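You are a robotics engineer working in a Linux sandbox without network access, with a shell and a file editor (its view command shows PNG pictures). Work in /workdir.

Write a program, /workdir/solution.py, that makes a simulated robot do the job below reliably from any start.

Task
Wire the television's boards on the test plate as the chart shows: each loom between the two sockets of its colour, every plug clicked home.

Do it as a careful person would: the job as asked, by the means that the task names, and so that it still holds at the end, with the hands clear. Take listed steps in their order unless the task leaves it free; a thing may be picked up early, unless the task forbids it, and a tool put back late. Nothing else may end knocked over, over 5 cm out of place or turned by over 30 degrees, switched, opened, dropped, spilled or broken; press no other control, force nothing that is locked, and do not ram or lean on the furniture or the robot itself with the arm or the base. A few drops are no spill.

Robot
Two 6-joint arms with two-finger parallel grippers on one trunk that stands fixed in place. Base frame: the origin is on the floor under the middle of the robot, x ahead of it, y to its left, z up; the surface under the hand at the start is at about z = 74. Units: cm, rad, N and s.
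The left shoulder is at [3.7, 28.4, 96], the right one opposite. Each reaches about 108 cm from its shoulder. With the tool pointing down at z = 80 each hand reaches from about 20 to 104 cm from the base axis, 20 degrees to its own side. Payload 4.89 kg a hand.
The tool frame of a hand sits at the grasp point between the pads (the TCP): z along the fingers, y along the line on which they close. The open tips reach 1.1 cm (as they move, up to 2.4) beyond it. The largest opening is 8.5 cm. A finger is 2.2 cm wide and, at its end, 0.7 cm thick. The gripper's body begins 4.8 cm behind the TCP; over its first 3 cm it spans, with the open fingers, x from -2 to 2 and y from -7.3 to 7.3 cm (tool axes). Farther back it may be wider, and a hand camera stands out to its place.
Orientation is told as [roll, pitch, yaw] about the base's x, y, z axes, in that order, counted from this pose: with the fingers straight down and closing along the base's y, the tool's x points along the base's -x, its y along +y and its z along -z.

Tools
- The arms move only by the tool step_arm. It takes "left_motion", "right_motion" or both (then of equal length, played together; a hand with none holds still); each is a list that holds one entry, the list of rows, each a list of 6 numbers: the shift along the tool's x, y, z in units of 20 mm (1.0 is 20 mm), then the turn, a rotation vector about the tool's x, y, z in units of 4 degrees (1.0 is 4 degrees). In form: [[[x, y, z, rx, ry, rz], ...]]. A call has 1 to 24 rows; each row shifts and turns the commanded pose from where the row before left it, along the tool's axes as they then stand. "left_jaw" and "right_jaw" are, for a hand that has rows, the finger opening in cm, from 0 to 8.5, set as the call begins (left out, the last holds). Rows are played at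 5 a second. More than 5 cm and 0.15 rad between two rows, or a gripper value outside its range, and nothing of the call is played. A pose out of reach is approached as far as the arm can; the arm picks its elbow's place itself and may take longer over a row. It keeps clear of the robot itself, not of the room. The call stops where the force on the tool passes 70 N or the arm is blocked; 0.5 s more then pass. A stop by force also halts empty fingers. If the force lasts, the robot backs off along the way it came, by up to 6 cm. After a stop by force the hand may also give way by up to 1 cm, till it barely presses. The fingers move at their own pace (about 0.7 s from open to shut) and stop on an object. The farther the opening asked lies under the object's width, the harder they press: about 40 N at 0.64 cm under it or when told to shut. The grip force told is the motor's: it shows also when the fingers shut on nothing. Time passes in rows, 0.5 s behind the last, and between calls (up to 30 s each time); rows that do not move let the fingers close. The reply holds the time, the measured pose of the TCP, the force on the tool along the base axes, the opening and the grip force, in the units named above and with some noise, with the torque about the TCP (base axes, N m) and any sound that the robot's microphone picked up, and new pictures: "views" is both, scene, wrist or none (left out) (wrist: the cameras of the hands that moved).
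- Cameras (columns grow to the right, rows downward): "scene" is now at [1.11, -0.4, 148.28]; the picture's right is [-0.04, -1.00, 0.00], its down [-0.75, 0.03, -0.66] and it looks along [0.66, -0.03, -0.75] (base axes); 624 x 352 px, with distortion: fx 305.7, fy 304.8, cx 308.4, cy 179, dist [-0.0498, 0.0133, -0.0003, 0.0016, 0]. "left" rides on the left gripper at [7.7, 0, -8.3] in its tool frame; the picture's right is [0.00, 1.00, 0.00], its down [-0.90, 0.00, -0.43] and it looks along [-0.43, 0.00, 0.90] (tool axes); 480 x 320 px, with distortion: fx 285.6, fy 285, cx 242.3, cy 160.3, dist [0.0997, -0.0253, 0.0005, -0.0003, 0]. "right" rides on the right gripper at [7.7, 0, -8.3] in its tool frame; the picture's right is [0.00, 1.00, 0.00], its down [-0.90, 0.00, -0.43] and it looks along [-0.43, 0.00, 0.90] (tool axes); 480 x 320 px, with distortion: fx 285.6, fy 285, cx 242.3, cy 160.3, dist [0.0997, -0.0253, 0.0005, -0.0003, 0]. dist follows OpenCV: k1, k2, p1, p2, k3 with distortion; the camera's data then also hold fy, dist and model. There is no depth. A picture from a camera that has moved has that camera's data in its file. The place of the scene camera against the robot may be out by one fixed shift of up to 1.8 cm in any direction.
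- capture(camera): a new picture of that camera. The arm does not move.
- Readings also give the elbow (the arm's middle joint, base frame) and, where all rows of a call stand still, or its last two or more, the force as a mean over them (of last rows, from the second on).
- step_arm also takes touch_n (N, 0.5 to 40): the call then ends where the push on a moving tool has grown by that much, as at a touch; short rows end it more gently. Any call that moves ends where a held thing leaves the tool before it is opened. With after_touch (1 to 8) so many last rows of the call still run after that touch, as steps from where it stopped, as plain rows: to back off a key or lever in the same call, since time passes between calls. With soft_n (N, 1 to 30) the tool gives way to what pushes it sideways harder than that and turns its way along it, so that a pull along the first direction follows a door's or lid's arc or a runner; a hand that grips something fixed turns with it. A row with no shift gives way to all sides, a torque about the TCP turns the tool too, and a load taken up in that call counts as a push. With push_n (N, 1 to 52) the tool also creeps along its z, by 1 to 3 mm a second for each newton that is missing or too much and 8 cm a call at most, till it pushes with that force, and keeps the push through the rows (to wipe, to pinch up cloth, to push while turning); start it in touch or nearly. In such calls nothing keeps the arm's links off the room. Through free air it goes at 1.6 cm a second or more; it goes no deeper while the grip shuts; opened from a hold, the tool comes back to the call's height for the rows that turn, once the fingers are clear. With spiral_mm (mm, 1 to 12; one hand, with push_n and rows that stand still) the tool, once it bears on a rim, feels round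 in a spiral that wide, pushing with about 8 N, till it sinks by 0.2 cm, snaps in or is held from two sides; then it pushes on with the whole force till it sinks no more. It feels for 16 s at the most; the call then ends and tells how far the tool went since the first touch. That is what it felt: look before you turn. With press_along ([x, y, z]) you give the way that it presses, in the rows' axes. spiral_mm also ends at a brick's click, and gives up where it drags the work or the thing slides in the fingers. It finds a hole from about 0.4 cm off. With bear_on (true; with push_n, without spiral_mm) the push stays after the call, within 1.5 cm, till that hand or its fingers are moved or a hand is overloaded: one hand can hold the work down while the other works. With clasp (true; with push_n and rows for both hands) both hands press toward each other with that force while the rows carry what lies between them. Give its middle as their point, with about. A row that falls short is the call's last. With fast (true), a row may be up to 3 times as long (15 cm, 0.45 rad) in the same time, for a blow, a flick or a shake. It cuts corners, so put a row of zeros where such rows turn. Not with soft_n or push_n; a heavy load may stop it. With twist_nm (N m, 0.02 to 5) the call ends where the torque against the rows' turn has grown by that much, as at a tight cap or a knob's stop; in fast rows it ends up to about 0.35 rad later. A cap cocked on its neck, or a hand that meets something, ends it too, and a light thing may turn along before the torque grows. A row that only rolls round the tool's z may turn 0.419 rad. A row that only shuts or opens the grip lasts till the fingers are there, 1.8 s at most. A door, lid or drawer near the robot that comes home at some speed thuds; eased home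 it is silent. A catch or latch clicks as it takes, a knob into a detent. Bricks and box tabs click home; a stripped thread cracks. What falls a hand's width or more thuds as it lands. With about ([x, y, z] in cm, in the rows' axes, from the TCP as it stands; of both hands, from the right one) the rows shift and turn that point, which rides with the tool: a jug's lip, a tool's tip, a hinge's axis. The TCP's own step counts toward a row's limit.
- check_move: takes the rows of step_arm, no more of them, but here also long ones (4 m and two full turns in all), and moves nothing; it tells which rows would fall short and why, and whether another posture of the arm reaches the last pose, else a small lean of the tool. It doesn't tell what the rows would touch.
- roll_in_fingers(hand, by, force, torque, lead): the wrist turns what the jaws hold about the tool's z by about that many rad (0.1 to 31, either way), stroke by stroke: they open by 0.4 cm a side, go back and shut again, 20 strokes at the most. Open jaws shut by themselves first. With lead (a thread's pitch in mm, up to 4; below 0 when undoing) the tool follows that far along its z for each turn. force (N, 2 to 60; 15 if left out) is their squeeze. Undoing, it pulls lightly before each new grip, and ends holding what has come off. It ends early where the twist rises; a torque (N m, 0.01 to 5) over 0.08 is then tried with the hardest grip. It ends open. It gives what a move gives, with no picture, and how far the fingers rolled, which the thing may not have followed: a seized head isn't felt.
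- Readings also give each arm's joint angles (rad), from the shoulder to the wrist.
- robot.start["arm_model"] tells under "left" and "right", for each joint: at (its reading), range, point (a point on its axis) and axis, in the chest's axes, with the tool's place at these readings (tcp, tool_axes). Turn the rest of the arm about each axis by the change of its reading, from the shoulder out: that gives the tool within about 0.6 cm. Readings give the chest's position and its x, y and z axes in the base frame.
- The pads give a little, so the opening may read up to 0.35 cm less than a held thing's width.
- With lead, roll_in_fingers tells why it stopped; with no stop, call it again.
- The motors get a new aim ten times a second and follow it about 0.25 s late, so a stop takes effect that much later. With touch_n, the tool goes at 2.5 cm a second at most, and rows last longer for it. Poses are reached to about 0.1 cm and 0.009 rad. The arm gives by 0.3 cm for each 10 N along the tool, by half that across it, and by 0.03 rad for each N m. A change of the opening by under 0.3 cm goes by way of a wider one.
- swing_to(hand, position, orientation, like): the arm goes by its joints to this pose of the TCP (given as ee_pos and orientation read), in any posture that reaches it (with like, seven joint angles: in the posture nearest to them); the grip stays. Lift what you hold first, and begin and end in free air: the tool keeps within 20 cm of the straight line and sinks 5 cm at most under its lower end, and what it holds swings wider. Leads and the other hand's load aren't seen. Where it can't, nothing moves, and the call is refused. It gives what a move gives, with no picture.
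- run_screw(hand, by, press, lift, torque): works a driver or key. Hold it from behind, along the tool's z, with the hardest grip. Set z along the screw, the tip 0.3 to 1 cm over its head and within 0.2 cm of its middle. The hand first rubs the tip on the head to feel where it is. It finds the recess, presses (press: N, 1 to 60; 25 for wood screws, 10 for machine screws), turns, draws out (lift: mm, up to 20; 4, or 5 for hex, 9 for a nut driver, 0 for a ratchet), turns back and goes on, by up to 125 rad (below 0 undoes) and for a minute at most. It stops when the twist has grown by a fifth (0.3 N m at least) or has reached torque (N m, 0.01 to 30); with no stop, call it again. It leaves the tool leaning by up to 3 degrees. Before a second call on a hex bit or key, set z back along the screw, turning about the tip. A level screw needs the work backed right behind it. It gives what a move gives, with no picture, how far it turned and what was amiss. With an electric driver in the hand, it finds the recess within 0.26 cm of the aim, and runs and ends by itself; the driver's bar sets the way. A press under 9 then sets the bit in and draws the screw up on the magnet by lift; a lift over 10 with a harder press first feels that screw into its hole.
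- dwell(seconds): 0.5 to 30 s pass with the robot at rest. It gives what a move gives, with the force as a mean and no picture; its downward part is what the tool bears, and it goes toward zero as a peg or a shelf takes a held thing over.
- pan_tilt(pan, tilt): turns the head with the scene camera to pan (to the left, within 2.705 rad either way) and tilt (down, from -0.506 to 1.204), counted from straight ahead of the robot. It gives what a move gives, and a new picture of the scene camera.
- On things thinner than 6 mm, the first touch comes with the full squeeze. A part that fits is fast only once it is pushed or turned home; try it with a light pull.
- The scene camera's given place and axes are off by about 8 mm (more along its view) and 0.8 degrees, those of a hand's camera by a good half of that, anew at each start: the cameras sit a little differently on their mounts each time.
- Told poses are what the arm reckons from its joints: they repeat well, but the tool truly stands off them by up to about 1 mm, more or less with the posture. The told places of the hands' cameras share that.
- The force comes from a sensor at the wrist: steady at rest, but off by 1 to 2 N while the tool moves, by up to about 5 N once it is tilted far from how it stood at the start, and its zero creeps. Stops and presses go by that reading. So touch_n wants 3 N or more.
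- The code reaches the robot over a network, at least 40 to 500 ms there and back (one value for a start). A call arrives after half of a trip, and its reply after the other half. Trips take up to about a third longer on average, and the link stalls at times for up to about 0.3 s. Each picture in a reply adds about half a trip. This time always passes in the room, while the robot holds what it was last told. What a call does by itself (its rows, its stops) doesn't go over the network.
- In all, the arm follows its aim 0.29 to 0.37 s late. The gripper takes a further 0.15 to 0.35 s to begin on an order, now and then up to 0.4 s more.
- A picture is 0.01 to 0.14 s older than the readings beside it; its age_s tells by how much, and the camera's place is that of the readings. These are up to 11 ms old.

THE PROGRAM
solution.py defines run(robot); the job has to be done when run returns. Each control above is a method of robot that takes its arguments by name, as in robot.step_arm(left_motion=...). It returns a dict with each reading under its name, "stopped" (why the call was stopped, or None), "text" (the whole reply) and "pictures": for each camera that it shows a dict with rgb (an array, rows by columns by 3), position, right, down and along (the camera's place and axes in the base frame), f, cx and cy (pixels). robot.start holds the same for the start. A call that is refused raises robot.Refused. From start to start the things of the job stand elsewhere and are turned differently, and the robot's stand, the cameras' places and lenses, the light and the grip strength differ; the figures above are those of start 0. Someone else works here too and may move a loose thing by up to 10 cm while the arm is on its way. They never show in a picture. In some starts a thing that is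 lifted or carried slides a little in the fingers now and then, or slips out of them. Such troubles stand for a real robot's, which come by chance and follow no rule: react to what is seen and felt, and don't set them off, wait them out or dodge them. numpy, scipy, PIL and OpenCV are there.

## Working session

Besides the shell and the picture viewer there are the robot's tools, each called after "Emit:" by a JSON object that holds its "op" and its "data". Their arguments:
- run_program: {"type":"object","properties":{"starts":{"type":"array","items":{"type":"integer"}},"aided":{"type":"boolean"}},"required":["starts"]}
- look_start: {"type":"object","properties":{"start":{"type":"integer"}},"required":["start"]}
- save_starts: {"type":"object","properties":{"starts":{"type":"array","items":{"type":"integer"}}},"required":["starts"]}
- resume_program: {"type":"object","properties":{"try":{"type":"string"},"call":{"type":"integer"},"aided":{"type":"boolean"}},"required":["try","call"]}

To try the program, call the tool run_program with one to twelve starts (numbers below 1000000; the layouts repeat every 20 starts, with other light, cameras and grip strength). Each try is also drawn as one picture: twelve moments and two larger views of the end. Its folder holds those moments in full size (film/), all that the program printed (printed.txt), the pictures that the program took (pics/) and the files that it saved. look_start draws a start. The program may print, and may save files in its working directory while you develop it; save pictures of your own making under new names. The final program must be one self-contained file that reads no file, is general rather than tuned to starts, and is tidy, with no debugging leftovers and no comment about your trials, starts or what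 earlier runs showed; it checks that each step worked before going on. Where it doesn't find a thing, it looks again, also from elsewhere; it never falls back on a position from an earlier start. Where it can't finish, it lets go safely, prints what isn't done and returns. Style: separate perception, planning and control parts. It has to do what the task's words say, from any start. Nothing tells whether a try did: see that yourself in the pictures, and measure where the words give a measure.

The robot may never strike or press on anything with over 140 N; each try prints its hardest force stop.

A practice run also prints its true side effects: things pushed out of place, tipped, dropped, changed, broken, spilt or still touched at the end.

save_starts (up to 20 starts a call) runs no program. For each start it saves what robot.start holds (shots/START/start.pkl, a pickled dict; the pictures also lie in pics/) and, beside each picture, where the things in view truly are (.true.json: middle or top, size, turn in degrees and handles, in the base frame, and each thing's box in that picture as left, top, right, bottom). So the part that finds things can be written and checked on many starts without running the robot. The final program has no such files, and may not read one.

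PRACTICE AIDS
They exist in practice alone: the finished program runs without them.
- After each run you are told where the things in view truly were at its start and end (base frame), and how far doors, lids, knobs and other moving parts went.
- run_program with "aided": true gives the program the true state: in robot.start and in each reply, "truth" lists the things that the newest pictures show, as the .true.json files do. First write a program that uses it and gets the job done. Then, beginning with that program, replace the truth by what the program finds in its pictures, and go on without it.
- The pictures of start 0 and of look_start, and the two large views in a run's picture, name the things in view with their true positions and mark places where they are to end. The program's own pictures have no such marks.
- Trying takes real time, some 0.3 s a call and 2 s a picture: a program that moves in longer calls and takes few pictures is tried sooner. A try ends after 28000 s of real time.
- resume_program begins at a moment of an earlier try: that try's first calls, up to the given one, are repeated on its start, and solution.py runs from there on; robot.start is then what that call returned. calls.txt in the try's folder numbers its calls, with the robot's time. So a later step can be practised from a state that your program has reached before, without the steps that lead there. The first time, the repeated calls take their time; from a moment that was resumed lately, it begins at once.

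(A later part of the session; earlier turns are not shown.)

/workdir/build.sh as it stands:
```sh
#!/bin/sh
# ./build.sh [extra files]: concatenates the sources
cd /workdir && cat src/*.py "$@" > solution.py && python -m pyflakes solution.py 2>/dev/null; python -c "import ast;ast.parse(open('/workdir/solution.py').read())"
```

Emit:
{"op": "run_program", "data": {"starts": [50,51,52,53,54,55,56,57,59,60,61,63]}}

```text
start 50: the program ran to its end; ended at 515 s after 260 calls; force stops 0; side effects: none; picture: runs/062_start50/film.png
truly, at the start (base frame, cm): red loom middle [44.7, 17.5, 74.3]; red plug middle [47.1, 9.2, 74.5], turned -44.0 degrees; red plug middle [51.0, 11.6, 74.5], turned -107.0 degrees; yellow loom middle [86.9, 29.9, 74.3]; yellow plug middle [83.3, 22.1, 74.5], turned 49.0 degrees; yellow plug middle [87.8, 21.3, 74.5], turned 97.0 degrees; blue loom middle [67.2, -34.2, 74.3]; blue plug middle [66.6, -25.6, 74.5], turned 72.0 degrees; blue plug middle [71.1, -26.5, 74.5], turned 91.0 degrees; green loom middle [48.1, -27.8, 74.3]; green plug middle [50.2, -19.5, 74.5], turned -101.0 degrees; green plug middle [54.2, -21.8, 74.5], turned -133.0 degrees; orange loom middle [74.3, -33.1, 74.3]; orange plug middle [76.2, -24.8, 74.5], turned -17.0 degrees; orange plug middle [80.3, -26.9, 74.5], turned -144.0 degrees
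truly, at the end (base frame, cm): red loom middle [61.3, 2.2, 85.3]; red plug middle [61.0, 7.0, 77.2], turned -180.0 degrees; red plug middle [61.0, -1.5, 77.2], turned -180.0 degrees; yellow loom middle [73.5, 11.1, 84.7]; yellow plug middle [69.7, 7.0, 77.2], turned -179.0 degrees; yellow plug middle [77.9, 13.0, 77.2], turned 180.0 degrees; blue loom middle [69.3, -1.9, 84.5]; blue plug middle [73.5, -1.5, 77.2], turned 180.0 degrees; blue plug middle [66.0, -6.5, 77.3], turned -179.0 degrees; green loom middle [68.0, -12.4, 84.6]; green plug middle [61.0, -11.5, 77.3], turned 180.0 degrees; green plug middle [74.0, -10.0, 77.3], turned 180.0 degrees; orange loom middle [68.5, -18.7, 84.8]; orange plug middle [63.5, -16.8, 77.2], turned 180.0 degrees; orange plug middle [73.0, -17.0, 77.2], turned 180.0 degrees
All five looms are wired.

start 51: the program ran to its end; ended at 534 s after 259 calls; force stops 0; side effects: none; picture: runs/062_start51/film.png
truly, at the start (base frame, cm): red loom middle [56.8, 27.2, 74.3]; red plug middle [51.1, 20.7, 74.5], turned -102.0 degrees; red plug middle [55.2, 18.7, 74.5], turned -165.0 degrees; yellow loom middle [67.9, 29.5, 74.3]; yellow plug middle [66.3, 21.1, 74.5], turned 63.0 degrees; yellow plug middle [70.9, 21.5, 74.5], turned 111.0 degrees; blue loom middle [67.0, -41.3, 74.3]; blue plug middle [66.1, -32.7, 74.5], turned 74.0 degrees; blue plug middle [70.6, -33.5, 74.5], turned 93.0 degrees; green loom middle [51.5, -38.9, 74.3]; green plug middle [51.3, -30.3, 74.5], turned -86.0 degrees; green plug middle [55.8, -31.5, 74.5], turned -118.0 degrees; orange loom middle [79.4, -40.8, 74.3]; orange plug middle [78.2, -32.3, 74.5], turned 4.0 degrees; orange plug middle [82.7, -32.9, 74.5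], turned -123.0 degrees
truly, at the end (base frame, cm): red loom middle [61.3, -2.8, 85.4]; red plug middle [61.0, 2.0, 77.2], turned -179.0 degrees; red plug middle [61.0, -6.5, 77.2], turned 180.0 degrees; yellow loom middle [73.1, 6.5, 84.6]; yellow plug middle [69.7, 2.0, 77.2], turned -179.0 degrees; yellow plug middle [77.8, 8.0, 77.3], turned -179.0 degrees; blue loom middle [69.1, -6.9, 84.4]; blue plug middle [73.5, -6.5, 77.3], turned -180.0 degrees; blue plug middle [66.0, -11.5, 77.2], turned -179.0 degrees; green loom middle [67.8, -17.2, 84.6]; green plug middle [61.0, -16.5, 77.3], turned 179.0 degrees; green plug middle [74.0, -15.0, 77.3], turned 179.0 degrees; orange loom middle [68.5, -23.5, 84.9]; orange plug middle [63.5, -21.8, 77.2], turned 179.0 degrees; orange plug middle [73.0, -22.0, 77.3], turned 179.0 degrees
All five looms are wired.

start 52: the program ran to its end; ended at 729 s after 319 calls; force stops 0; side effects: none; picture: runs/062_start52/film.png
truly, at the start (base frame, cm): red loom middle [57.5, 41.3, 74.3]; red plug middle [54.2, 33.3, 74.5], turned -83.0 degrees; red plug middle [58.8, 32.8, 74.5], turned -146.0 degrees; yellow loom middle [81.6, 41.7, 74.3]; yellow plug middle [80.2, 33.2, 74.5], turned 64.0 degrees; yellow plug middle [84.8, 33.7, 74.5], turned 112.0 degrees; blue loom middle [67.2, -27.1, 74.3]; blue plug middle [65.0, -18.8, 74.5], turned 83.0 degrees; blue plug middle [69.6, -18.9, 74.5], turned 102.0 degrees; green loom middle [53.5, -25.7, 74.3]; green plug middle [55.5, -17.4, 74.5], turned -100.0 degrees; green plug middle [59.5, -19.6, 74.5], turned -132.0 degrees; orange loom middle [78.4, -26.9, 74.3]; orange plug middle [77.4, -18.4, 74.5], turned 3.0 degrees; orange plug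 middle [81.9, -19.1, 74.5], turned -124.0 degrees
truly, at the end (base frame, cm): red loom middle [61.3, 12.2, 85.4]; red plug middle [61.0, 17.0, 77.2], turned -180.0 degrees; red plug middle [61.0, 8.5, 77.2], turned -179.0 degrees; yellow loom middle [73.4, 21.3, 84.7]; yellow plug middle [69.7, 17.0, 77.2], turned -179.0 degrees; yellow plug middle [77.9, 23.0, 77.3], turned -179.0 degrees; blue loom middle [69.2, 8.2, 84.4]; blue plug middle [73.5, 8.5, 77.2], turned 179.0 degrees; blue plug middle [66.0, 3.5, 77.2], turned 180.0 degrees; green loom middle [67.6, -2.0, 84.7]; green plug middle [61.0, -1.5, 77.2], turned -180.0 degrees; green plug middle [73.9, 0.0, 77.3], turned 180.0 degrees; orange loom middle [68.5, -8.5, 84.9]; orange plug middle [63.5, -6.8, 77.2], turned -180.0 degrees; orange plug middle [73.0, -7.0, 77.3], turned 179.0 degrees
All five looms are wired.

start 53: the program ran to its end; ended at 518 s after 260 calls; force stops 0; side effects: none; picture: runs/062_start53/film.png
truly, at the start (base frame, cm): red loom middle [41.6, 38.5, 74.3]; red plug middle [42.4, 29.9, 74.5], turned -55.0 degrees; red plug middle [46.7, 31.6, 74.5], turned -118.0 degrees; yellow loom middle [74.9, 43.1, 74.3]; yellow plug middle [69.3, 36.5, 74.5], turned 34.0 degrees; yellow plug middle [73.5, 34.6, 74.5], turned 81.0 degrees; blue loom middle [58.4, -27.1, 74.3]; blue plug middle [60.4, -18.8, 74.5], turned 55.0 degrees; blue plug middle [64.4, -21.0, 74.5], turned 73.0 degrees; green loom middle [41.9, -10.0, 74.3]; green plug middle [39.5, -1.8, 74.5], turned -71.0 degrees; green plug middle [44.1, -1.7, 74.5], turned -103.0 degrees; orange loom middle [72.0, -23.7, 74.3]; orange plug middle [72.2, -15.1, 74.5], turned -6.0 degrees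; orange plug middle [76.6, -16.4, 74.5], turned -133.0 degrees; screen cloth middle [75.9, 62.8, 75.3], its own corners [[64.1, 52.4, 74.1], [85.2, 52.4, 74.1], [86.9, 72.1, 74.4], [65.1, 72.6, 74.2]], 43% lying open
truly, at the end (base frame, cm): red loom middle [56.6, 12.3, 85.3]; red plug middle [56.0, 17.0, 77.2], turned -179.0 degrees; red plug middle [56.0, 8.5, 77.3], turned -179.0 degrees; yellow loom middle [68.4, 21.4, 84.6]; yellow plug middle [64.7, 17.0, 77.2], turned -179.0 degrees; yellow plug middle [72.9, 23.0, 77.2], turned -180.0 degrees; blue loom middle [64.1, 8.2, 84.4]; blue plug middle [68.5, 8.5, 77.3], turned 179.0 degrees; blue plug middle [61.0, 3.5, 77.2], turned -180.0 degrees; green loom middle [63.0, -2.3, 84.6]; green plug middle [56.0, -1.5, 77.3], turned 179.0 degrees; green plug middle [69.0, 0.0, 77.3], turned 180.0 degrees; orange loom middle [63.5, -8.6, 84.8]; orange plug middle [58.5, -6.8, 77.2], turned 180.0 degrees; orange plug middle [68.0, -7.0, 77.2], turned -180.0 degrees; screen cloth middle [75.9, 62.8, 75.3], its own corners [[64.1, 52.4, 74.1], [85.2, 52.4, 74.1], [86.9, 72.1, 74.4], [65.1, 72.6, 74.2]], 43% lying open
All five looms are wired.

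start 54: the program ran to its end; ended at 646 s after 295 calls; force stops 0; side effects: none; picture: runs/062_start54/film.png
truly, at the start (base frame, cm): red loom middle [54.6, 28.1, 74.3]; red plug middle [55.6, 19.6, 74.5], turned -54.0 degrees; red plug middle [59.9, 21.3, 74.5], turned -116.0 degrees; yellow loom middle [69.2, 27.3, 74.3]; yellow plug middle [70.7, 18.8, 74.5], turned 84.0 degrees; yellow plug middle [74.9, 20.8, 74.5], turned 132.0 degrees; blue loom middle [75.0, -36.6, 74.3]; blue plug middle [71.9, -28.6, 74.5], turned 89.0 degrees; blue plug middle [76.5, -28.1, 74.5], turned 107.0 degrees; green loom middle [54.8, -36.9, 74.3]; green plug middle [51.9, -28.8, 74.5], turned -67.0 degrees; green plug middle [56.5, -28.5, 74.5], turned -99.0 degrees; orange loom middle [83.4, -40.7, 74.3]; orange plug middle [78.5, -33.6, 74.5], turned 30.0 degrees; orange plug middle [82.9, -32.1, 74.5], turned -97.0 degrees
truly, at the end (base frame, cm): red loom middle [61.5, -2.8, 85.3]; red plug middle [61.0, 2.0, 77.2], turned 180.0 degrees; red plug middle [61.0, -6.5, 77.2], turned -179.0 degrees; yellow loom middle [73.2, 6.7, 84.5]; yellow plug middle [69.7, 2.0, 77.3], turned -180.0 degrees; yellow plug middle [77.9, 8.0, 77.3], turned -179.0 degrees; blue loom middle [69.2, -6.9, 84.4]; blue plug middle [73.5, -6.5, 77.2], turned -180.0 degrees; blue plug middle [66.0, -11.5, 77.3], turned -179.0 degrees; green loom middle [67.9, -17.2, 84.6]; green plug middle [61.0, -16.5, 77.3], turned 179.0 degrees; green plug middle [74.0, -15.0, 77.3], turned 179.0 degrees; orange loom middle [68.5, -23.6, 84.9]; orange plug middle [63.5, -21.8, 77.2], turned 179.0 degrees; orange plug middle [73.0, -22.0, 77.2], turned 179.0 degrees
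All five looms are wired.

start 55: the program ran to its end; ended at 573 s after 295 calls; force stops 0; side effects: none; picture: runs/062_start55/film.png
truly, at the start (base frame, cm): red loom middle [45.1, 37.1, 74.3]; red plug middle [41.2, 29.4, 74.5], turned -87.0 degrees; red plug middle [45.8, 28.5, 74.5], turned -149.0 degrees; yellow loom middle [59.1, 37.3, 74.3]; yellow plug middle [59.9, 28.8, 74.5], turned 79.0 degrees; yellow plug middle [64.2, 30.4, 74.5], turned 127.0 degrees; blue loom middle [56.5, -29.8, 74.3]; blue plug middle [56.9, -21.2, 74.5], turned 65.0 degrees; blue plug middle [61.3, -22.7, 74.5], turned 84.0 degrees; green loom middle [38.8, -19.0, 74.3]; green plug middle [36.8, -10.7, 74.5], turned -73.0 degrees; green plug middle [41.4, -10.8, 74.5], turned -105.0 degrees; orange loom middle [75.8, -28.6, 74.3]; orange plug middle [73.5, -20.3, 74.5], turned 11.0 degrees; orange plug middle [78.1, -20.4, 74.5], turned -116.0 degrees; wiring chart middle [85.3, 4.9, 87.3], turned -94.0 degrees
truly, at the end (base frame, cm): red loom middle [51.4, 7.3, 85.4]; red plug middle [51.0, 12.0, 77.2], turned -179.0 degrees; red plug middle [51.0, 3.5, 77.3], turned -180.0 degrees; yellow loom middle [63.3, 16.6, 84.6]; yellow plug middle [59.7, 12.0, 77.2], turned 180.0 degrees; yellow plug middle [67.9, 18.0, 77.2], turned 179.0 degrees; blue loom middle [59.2, 3.0, 84.5]; blue plug middle [63.5, 3.5, 77.3], turned 180.0 degrees; blue plug middle [56.0, -1.5, 77.2], turned -180.0 degrees; green loom middle [57.9, -7.3, 84.6]; green plug middle [51.0, -6.5, 77.2], turned -180.0 degrees; green plug middle [64.0, -5.0, 77.2], turned 179.0 degrees; orange loom middle [58.5, -13.3, 85.0]; orange plug middle [53.5, -11.8, 77.2],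 turned 180.0 degrees; orange plug middle [63.0, -12.0, 77.2], turned 180.0 degrees; screen cloth middle [70.9, 57.8, 75.3], its own corners [[59.1, 47.4, 74.1], [80.2, 47.4, 74.1], [81.9, 67.1, 74.4], [60.1, 67.6, 74.2]], 43% lying open
All five looms are wired.

start 56: the program ran to its end; ended at 520 s after 259 calls; force stops 0; side effects: none; picture: runs/062_start56/film.png
truly, at the start (base frame, cm): red loom middle [63.1, 30.7, 74.3]; red plug middle [64.4, 22.2, 74.5], turned -51.0 degrees; red plug middle [68.6, 24.1, 74.5], turned -114.0 degrees; yellow loom middle [85.3, 30.1, 74.3]; yellow plug middle [82.3, 22.0, 74.5], turned 54.0 degrees; yellow plug middle [86.9, 21.6, 74.5], turned 101.0 degrees; blue loom middle [74.9, -31.5, 74.3]; blue plug middle [72.5, -23.3, 74.5], turned 84.0 degrees; blue plug middle [77.2, -23.2, 74.5], turned 103.0 degrees; green loom middle [67.3, -33.4, 74.3]; green plug middle [62.4, -26.4, 74.5], turned -53.0 degrees; green plug middle [66.8, -24.9, 74.5], turned -84.0 degrees; orange loom middle [81.3, -38.0, 74.3]; orange plug middle [79.1, -29.7, 74.5], turned 11.0 degrees; orange plug middle [83.7, -29.7, 74.5], turned -116.0 degrees; wiring chart middle [101.0, -8.7, 87.3], turned -86.0 degrees
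truly, at the end (base frame, cm): red loom middle [66.4, 2.2, 85.3]; red plug middle [66.0, 7.0, 77.2], turned -180.0 degrees; red plug middle [66.0, -1.5, 77.2], turned -179.0 degrees; yellow loom middle [78.3, 11.6, 84.6]; yellow plug middle [74.7, 7.0, 77.2], turned -180.0 degrees; yellow plug middle [82.9, 13.0, 77.2], turned -179.0 degrees; blue loom middle [74.3, -2.1, 84.6]; blue plug middle [78.5, -1.5, 77.2], turned 179.0 degrees; blue plug middle [71.0, -6.5, 77.2], turned -179.0 degrees; green loom middle [72.9, -12.2, 84.6]; green plug middle [66.0, -11.5, 77.2], turned -180.0 degrees; green plug middle [79.0, -10.0, 77.2], turned -179.0 degrees; orange loom middle [73.5, -18.6, 84.8]; orange plug middle [68.5, -16.8, 77.2], turned -178.0 degrees; orange plug middle [78.0, -17.0, 77.2], turned -179.0 degrees
All five looms are wired.

start 57: the program ran to its end; ended at 517 s after 259 calls; force stops 0; side effects: none; picture: runs/062_start57/film.png
truly, at the start (base frame, cm): red loom middle [56.6, 38.7, 74.3]; red plug middle [55.2, 30.2, 74.5], turned -70.0 degrees; red plug middle [59.8, 30.7, 74.5], turned -133.0 degrees; yellow loom middle [81.0, 42.9, 74.3]; yellow plug middle [76.2, 35.8, 74.5], turned 40.0 degrees; yellow plug middle [80.6, 34.4, 74.5], turned 87.0 degrees; blue loom middle [76.8, -24.0, 74.3]; blue plug middle [72.6, -16.5, 74.5], turned 97.0 degrees; blue plug middle [77.0, -15.4, 74.5], turned 116.0 degrees; green loom middle [59.9, -21.0, 74.3]; green plug middle [53.1, -15.7, 74.5], turned -35.0 degrees; green plug middle [56.8, -13.0, 74.5], turned -67.0 degrees; orange loom middle [89.8, -26.2, 74.3]; orange plug middle [86.3, -18.4, 74.5], turned 20.0 degrees; orange plug middle [90.8, -17.7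, 74.5], turned -107.0 degrees; wiring chart middle [99.8, 8.5, 87.3], turned -85.0 degrees
truly, at the end (base frame, cm): red loom middle [66.4, 12.2, 85.3]; red plug middle [66.0, 17.0, 77.2], turned -179.0 degrees; red plug middle [66.0, 8.5, 77.2], turned -180.0 degrees; yellow loom middle [78.3, 21.5, 84.6]; yellow plug middle [74.7, 17.0, 77.2], turned -180.0 degrees; yellow plug middle [82.9, 23.0, 77.2], turned -179.0 degrees; blue loom middle [74.2, 7.9, 84.5]; blue plug middle [78.5, 8.5, 77.2], turned -180.0 degrees; blue plug middle [71.0, 3.5, 77.2], turned -179.0 degrees; green loom middle [72.9, -2.2, 84.6]; green plug middle [66.0, -1.5, 77.3], turned 180.0 degrees; green plug middle [79.0, 0.0, 77.2], turned 180.0 degrees; orange loom middle [73.6, -8.5, 84.9]; orange plug middle [68.5, -6.8, 77.2], turned 179.0 degrees; orange plug middle [78.0, -7.0, 77.2], turned -179.0 degrees
All five looms are wired.

start 59: the program ran to its end; ended at 609 s after 293 calls; force stops 0; side effects: none; picture: runs/062_start59/film.png
truly, at the start (base frame, cm): red loom middle [58.8, 42.5, 74.3]; red plug middle [53.1, 36.1, 74.5], turned -102.0 degrees; red plug middle [57.2, 34.1, 74.5], turned -165.0 degrees; yellow loom middle [72.0, 44.7, 74.3]; yellow plug middle [66.2, 38.4, 74.5], turned 32.0 degrees; yellow plug middle [70.3, 36.3, 74.5], turned 80.0 degrees; blue loom middle [64.9, -25.0, 74.3]; blue plug middle [63.0, -16.6, 74.5], turned 81.0 degrees; blue plug middle [67.6, -16.9, 74.5], turned 99.0 degrees; green loom middle [52.9, -22.1, 74.3]; green plug middle [47.5, -15.5, 74.5], turned -47.0 degrees; green plug middle [51.7, -13.6, 74.5], turned -79.0 degrees; orange loom middle [86.8, -18.7, 74.3]; orange plug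 middle [82.2, -11.5, 74.5], turned 28.0 degrees; orange plug middle [86.6, -10.2, 74.5], turned -99.0 degrees; wiring chart middle [87.9, 17.4, 87.3], turned -93.0 degrees
truly, at the end (base frame, cm): red loom middle [56.3, 12.3, 85.4]; red plug middle [56.0, 17.0, 77.2], turned -180.0 degrees; red plug middle [56.0, 8.5, 77.2], turned 180.0 degrees; yellow loom middle [68.3, 21.4, 84.6]; yellow plug middle [64.7, 17.0, 77.2], turned -179.0 degrees; yellow plug middle [72.9, 23.0, 77.3], turned -179.0 degrees; blue loom middle [64.2, 8.0, 84.5]; blue plug middle [68.5, 8.5, 77.2], turned -180.0 degrees; blue plug middle [61.0, 3.5, 77.2], turned -179.0 degrees; green loom middle [62.9, -2.2, 84.6]; green plug middle [56.0, -1.5, 77.2], turned -180.0 degrees; green plug middle [69.0, 0.0, 77.2], turned 179.0 degrees; orange loom middle [63.5, -8.3, 84.9]; orange plug middle [58.5, -6.8, 77.2], turned -179.0 degrees; orange plug middle [68.0, -7.0, 77.2], turned -179.0 degrees; screen cloth middle [75.9, 62.8, 75.3], its own corners [[64.1, 52.4, 74.1], [85.2, 52.4, 74.1], [86.9, 72.1, 74.4], [65.1, 72.6, 74.2]], 43% lying open
All five looms are wired.

start 60: the program ran to its end; ended at 601 s after 308 calls; force stops 0; side effects: none; picture: runs/062_start60/film.png
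truly, at the start (base frame, cm): red loom middle [61.7, 23.3, 74.3]; red plug middle [61.9, 14.7, 74.5], turned -59.0 degrees; red plug middle [66.3, 16.0, 74.5], turned -121.0 degrees; yellow loom middle [75.0, 21.7, 74.3]; yellow plug middle [74.2, 13.1, 74.5], turned 69.0 degrees; yellow plug middle [78.7, 13.9, 74.5], turned 116.0 degrees; blue loom middle [70.9, -42.6, 74.3]; blue plug middle [68.6, -34.3, 74.5], turned 84.0 degrees; blue plug middle [73.2, -34.3, 74.5], turned 102.0 degrees; green loom middle [60.2, -30.0, 75.0]; green plug middle [53.9, -24.5, 74.5], turned 149.0 degrees; green plug middle [57.7, -21.9, 74.5], turned 164.0 degrees; orange loom middle [86.3, -47.6, 74.3]; orange plug middle [82.0, -40.2, 74.5], turned 26.0 degrees; orange plug middle [86.4, -39.0, 74.5], turned -101.0 degrees
truly, at the end (base frame, cm): red loom middle [66.4, -7.8, 85.4]; red plug middle [66.0, -3.0, 77.2], turned 179.0 degrees; red plug middle [66.0, -11.5, 77.3], turned -180.0 degrees; yellow loom middle [78.2, 1.6, 84.6]; yellow plug middle [74.7, -3.0, 77.3], turned -178.0 degrees; yellow plug middle [82.9, 3.0, 77.3], turned -178.0 degrees; blue loom middle [74.4, -12.0, 84.5]; blue plug middle [78.5, -11.5, 77.3], turned -179.0 degrees; blue plug middle [71.0, -16.5, 77.3], turned 180.0 degrees; green loom middle [71.9, -19.9, 84.8]; green plug middle [66.0, -21.5, 77.2], turned 0.0 degrees; green plug middle [79.0, -20.0, 77.2], turned 179.0 degrees; orange loom middle [73.6, -28.7, 84.8]; orange plug middle [68.5, -26.8, 77.2], turned -179.0 degrees; orange plug middle [78.0, -27.0, 77.2], turned -179.0 degrees
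green: the second plug is no longer where it was
All five looms are wired.

start 61: the program ran to its end; ended at 562 s after 297 calls; force stops 0; side effects: none; picture: runs/062_start61/film.png
truly, at the start (base frame, cm): red loom middle [61.8, 37.7, 74.3]; red plug middle [58.2, 29.9, 74.5], turned -85.0 degrees; red plug middle [62.8, 29.2, 74.5], turned -148.0 degrees; yellow loom middle [75.7, 35.4, 74.3]; yellow plug middle [73.7, 27.1, 74.5], turned 60.0 degrees; yellow plug middle [78.2, 27.2, 74.5], turned 108.0 degrees; blue loom middle [73.8, -30.8, 74.3]; blue plug middle [72.2, -22.4, 74.5], turned 79.0 degrees; blue plug middle [76.8, -22.7, 74.5], turned 97.0 degrees; green loom middle [66.1, -29.6, 74.3]; green plug middle [62.1, -22.1, 74.5], turned -59.0 degrees; green plug middle [66.6, -21.0, 74.5], turned -91.0 degrees; orange loom middle [87.9, -27.1, 74.3]; orange plug middle [81.5, -21.4, 74.5], turned 45.0 degrees; orange plug middle [85.3, -18.9, 74.5], turned -82.0 degrees
truly, at the end (base frame, cm): red loom middle [66.2, 7.3, 85.4]; red plug middle [66.0, 12.0, 77.2], turned -179.0 degrees; red plug middle [66.0, 3.5, 77.3], turned -180.0 degrees; yellow loom middle [78.1, 16.9, 84.5]; yellow plug middle [74.7, 12.1, 77.3], turned -180.0 degrees; yellow plug middle [82.8, 18.0, 77.3], turned 180.0 degrees; blue loom middle [74.3, 3.0, 84.5]; blue plug middle [78.5, 3.5, 77.2], turned 179.0 degrees; blue plug middle [71.0, -1.5, 77.3], turned -180.0 degrees; green loom middle [72.9, -7.2, 84.7]; green plug middle [66.0, -6.5, 77.2], turned 180.0 degrees; green plug middle [79.0, -5.0, 77.3], turned 178.0 degrees; orange loom middle [73.6, -13.5, 84.9]; orange plug middle [68.5, -11.8, 77.3], turned -179.0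 degrees; orange plug middle [78.0, -12.0, 77.2], turned -179.0 degrees
All five looms are wired.

start 63: the program ran to its end; ended at 566 s after 311 calls; force stops 0; side effects: none; picture: runs/062_start63/film.png
truly, at the start (base frame, cm): red loom middle [58.5, 35.0, 74.3]; red plug middle [55.3, 27.0, 74.5], turned -82.0 degrees; red plug middle [59.8, 26.5, 74.5], turned -145.0 degrees; yellow loom middle [76.2, 41.4, 74.3]; yellow plug middle [72.5, 33.7, 74.5], turned 48.0 degrees; yellow plug middle [77.0, 32.9, 74.5], turned 96.0 degrees; blue loom middle [68.7, -27.5, 74.3]; blue plug middle [66.0, -19.4, 74.5], turned 86.0 degrees; blue plug middle [70.6, -19.1, 74.5], turned 105.0 degrees; green loom middle [55.1, -15.6, 74.3]; green plug middle [51.7, -7.8, 74.5], turned -63.0 degrees; green plug middle [56.3, -7.1, 74.5], turned -95.0 degrees; orange loom middle [92.4, -29.6, 74.3]; orange plug middle [86.7, -23.2, 74.5], turned 37.0 degrees; orange plug middle [90.8, -21.2, 74.5], turned -90.0 degrees
truly, at the end (base frame, cm): red loom middle [66.4, 7.3, 85.3]; red plug middle [66.0, 12.0, 77.2], turned -179.0 degrees; red plug middle [66.0, 3.5, 77.2], turned 180.0 degrees; yellow loom middle [78.3, 16.5, 84.6]; yellow plug middle [74.7, 12.0, 77.3], turned -179.0 degrees; yellow plug middle [82.9, 18.0, 77.2], turned 179.0 degrees; blue loom middle [74.2, 3.1, 84.4]; blue plug middle [78.5, 3.5, 77.2], turned -180.0 degrees; blue plug middle [71.0, -1.5, 77.3], turned -179.0 degrees; green loom middle [72.8, -7.2, 84.6]; green plug middle [66.0, -6.5, 77.2], turned 179.0 degrees; green plug middle [79.0, -5.0, 77.3], turned 179.0 degrees; orange loom middle [73.5, -13.6, 84.8]; orange plug middle [68.5, -11.8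, 77.2], turned -180.0 degrees; orange plug middle [78.0, -12.0, 77.2], turned 180.0 degrees
All five looms are wired.
```

View /workdir/runs/062_start60/film.png

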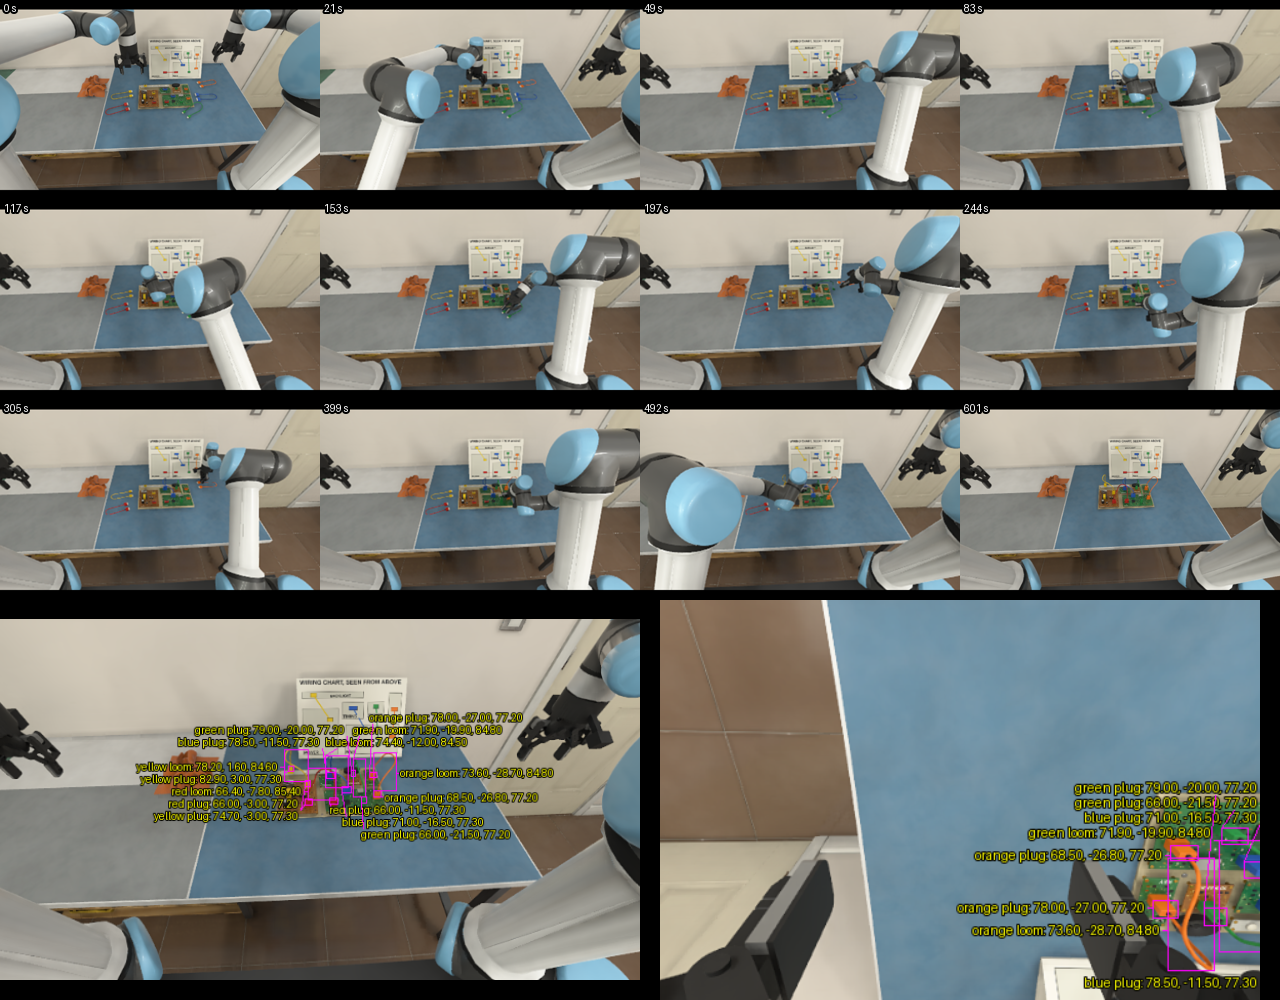

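```bash
cd /workdir && cp solution.py final_v6.py && cat runs/062_start*/printed.txt | sort | uniq -c; ls runs/062_start52/pics | wc -l; head -3 runs/062_start52/calls.txt; grep -v -E 'step_arm$|capture$|check_move$|pan_tilt$' runs/062_start*/calls.txt | head
```

```text
     12 All five looms are wired.
      1 green: the second plug is no longer where it was
124
1 1.1 s step_arm
2 4.5 s step_arm
3 5.7 s step_arm
```

```bash
cd /workdir && ./build.sh dev.py
```

```text
(no output)
```

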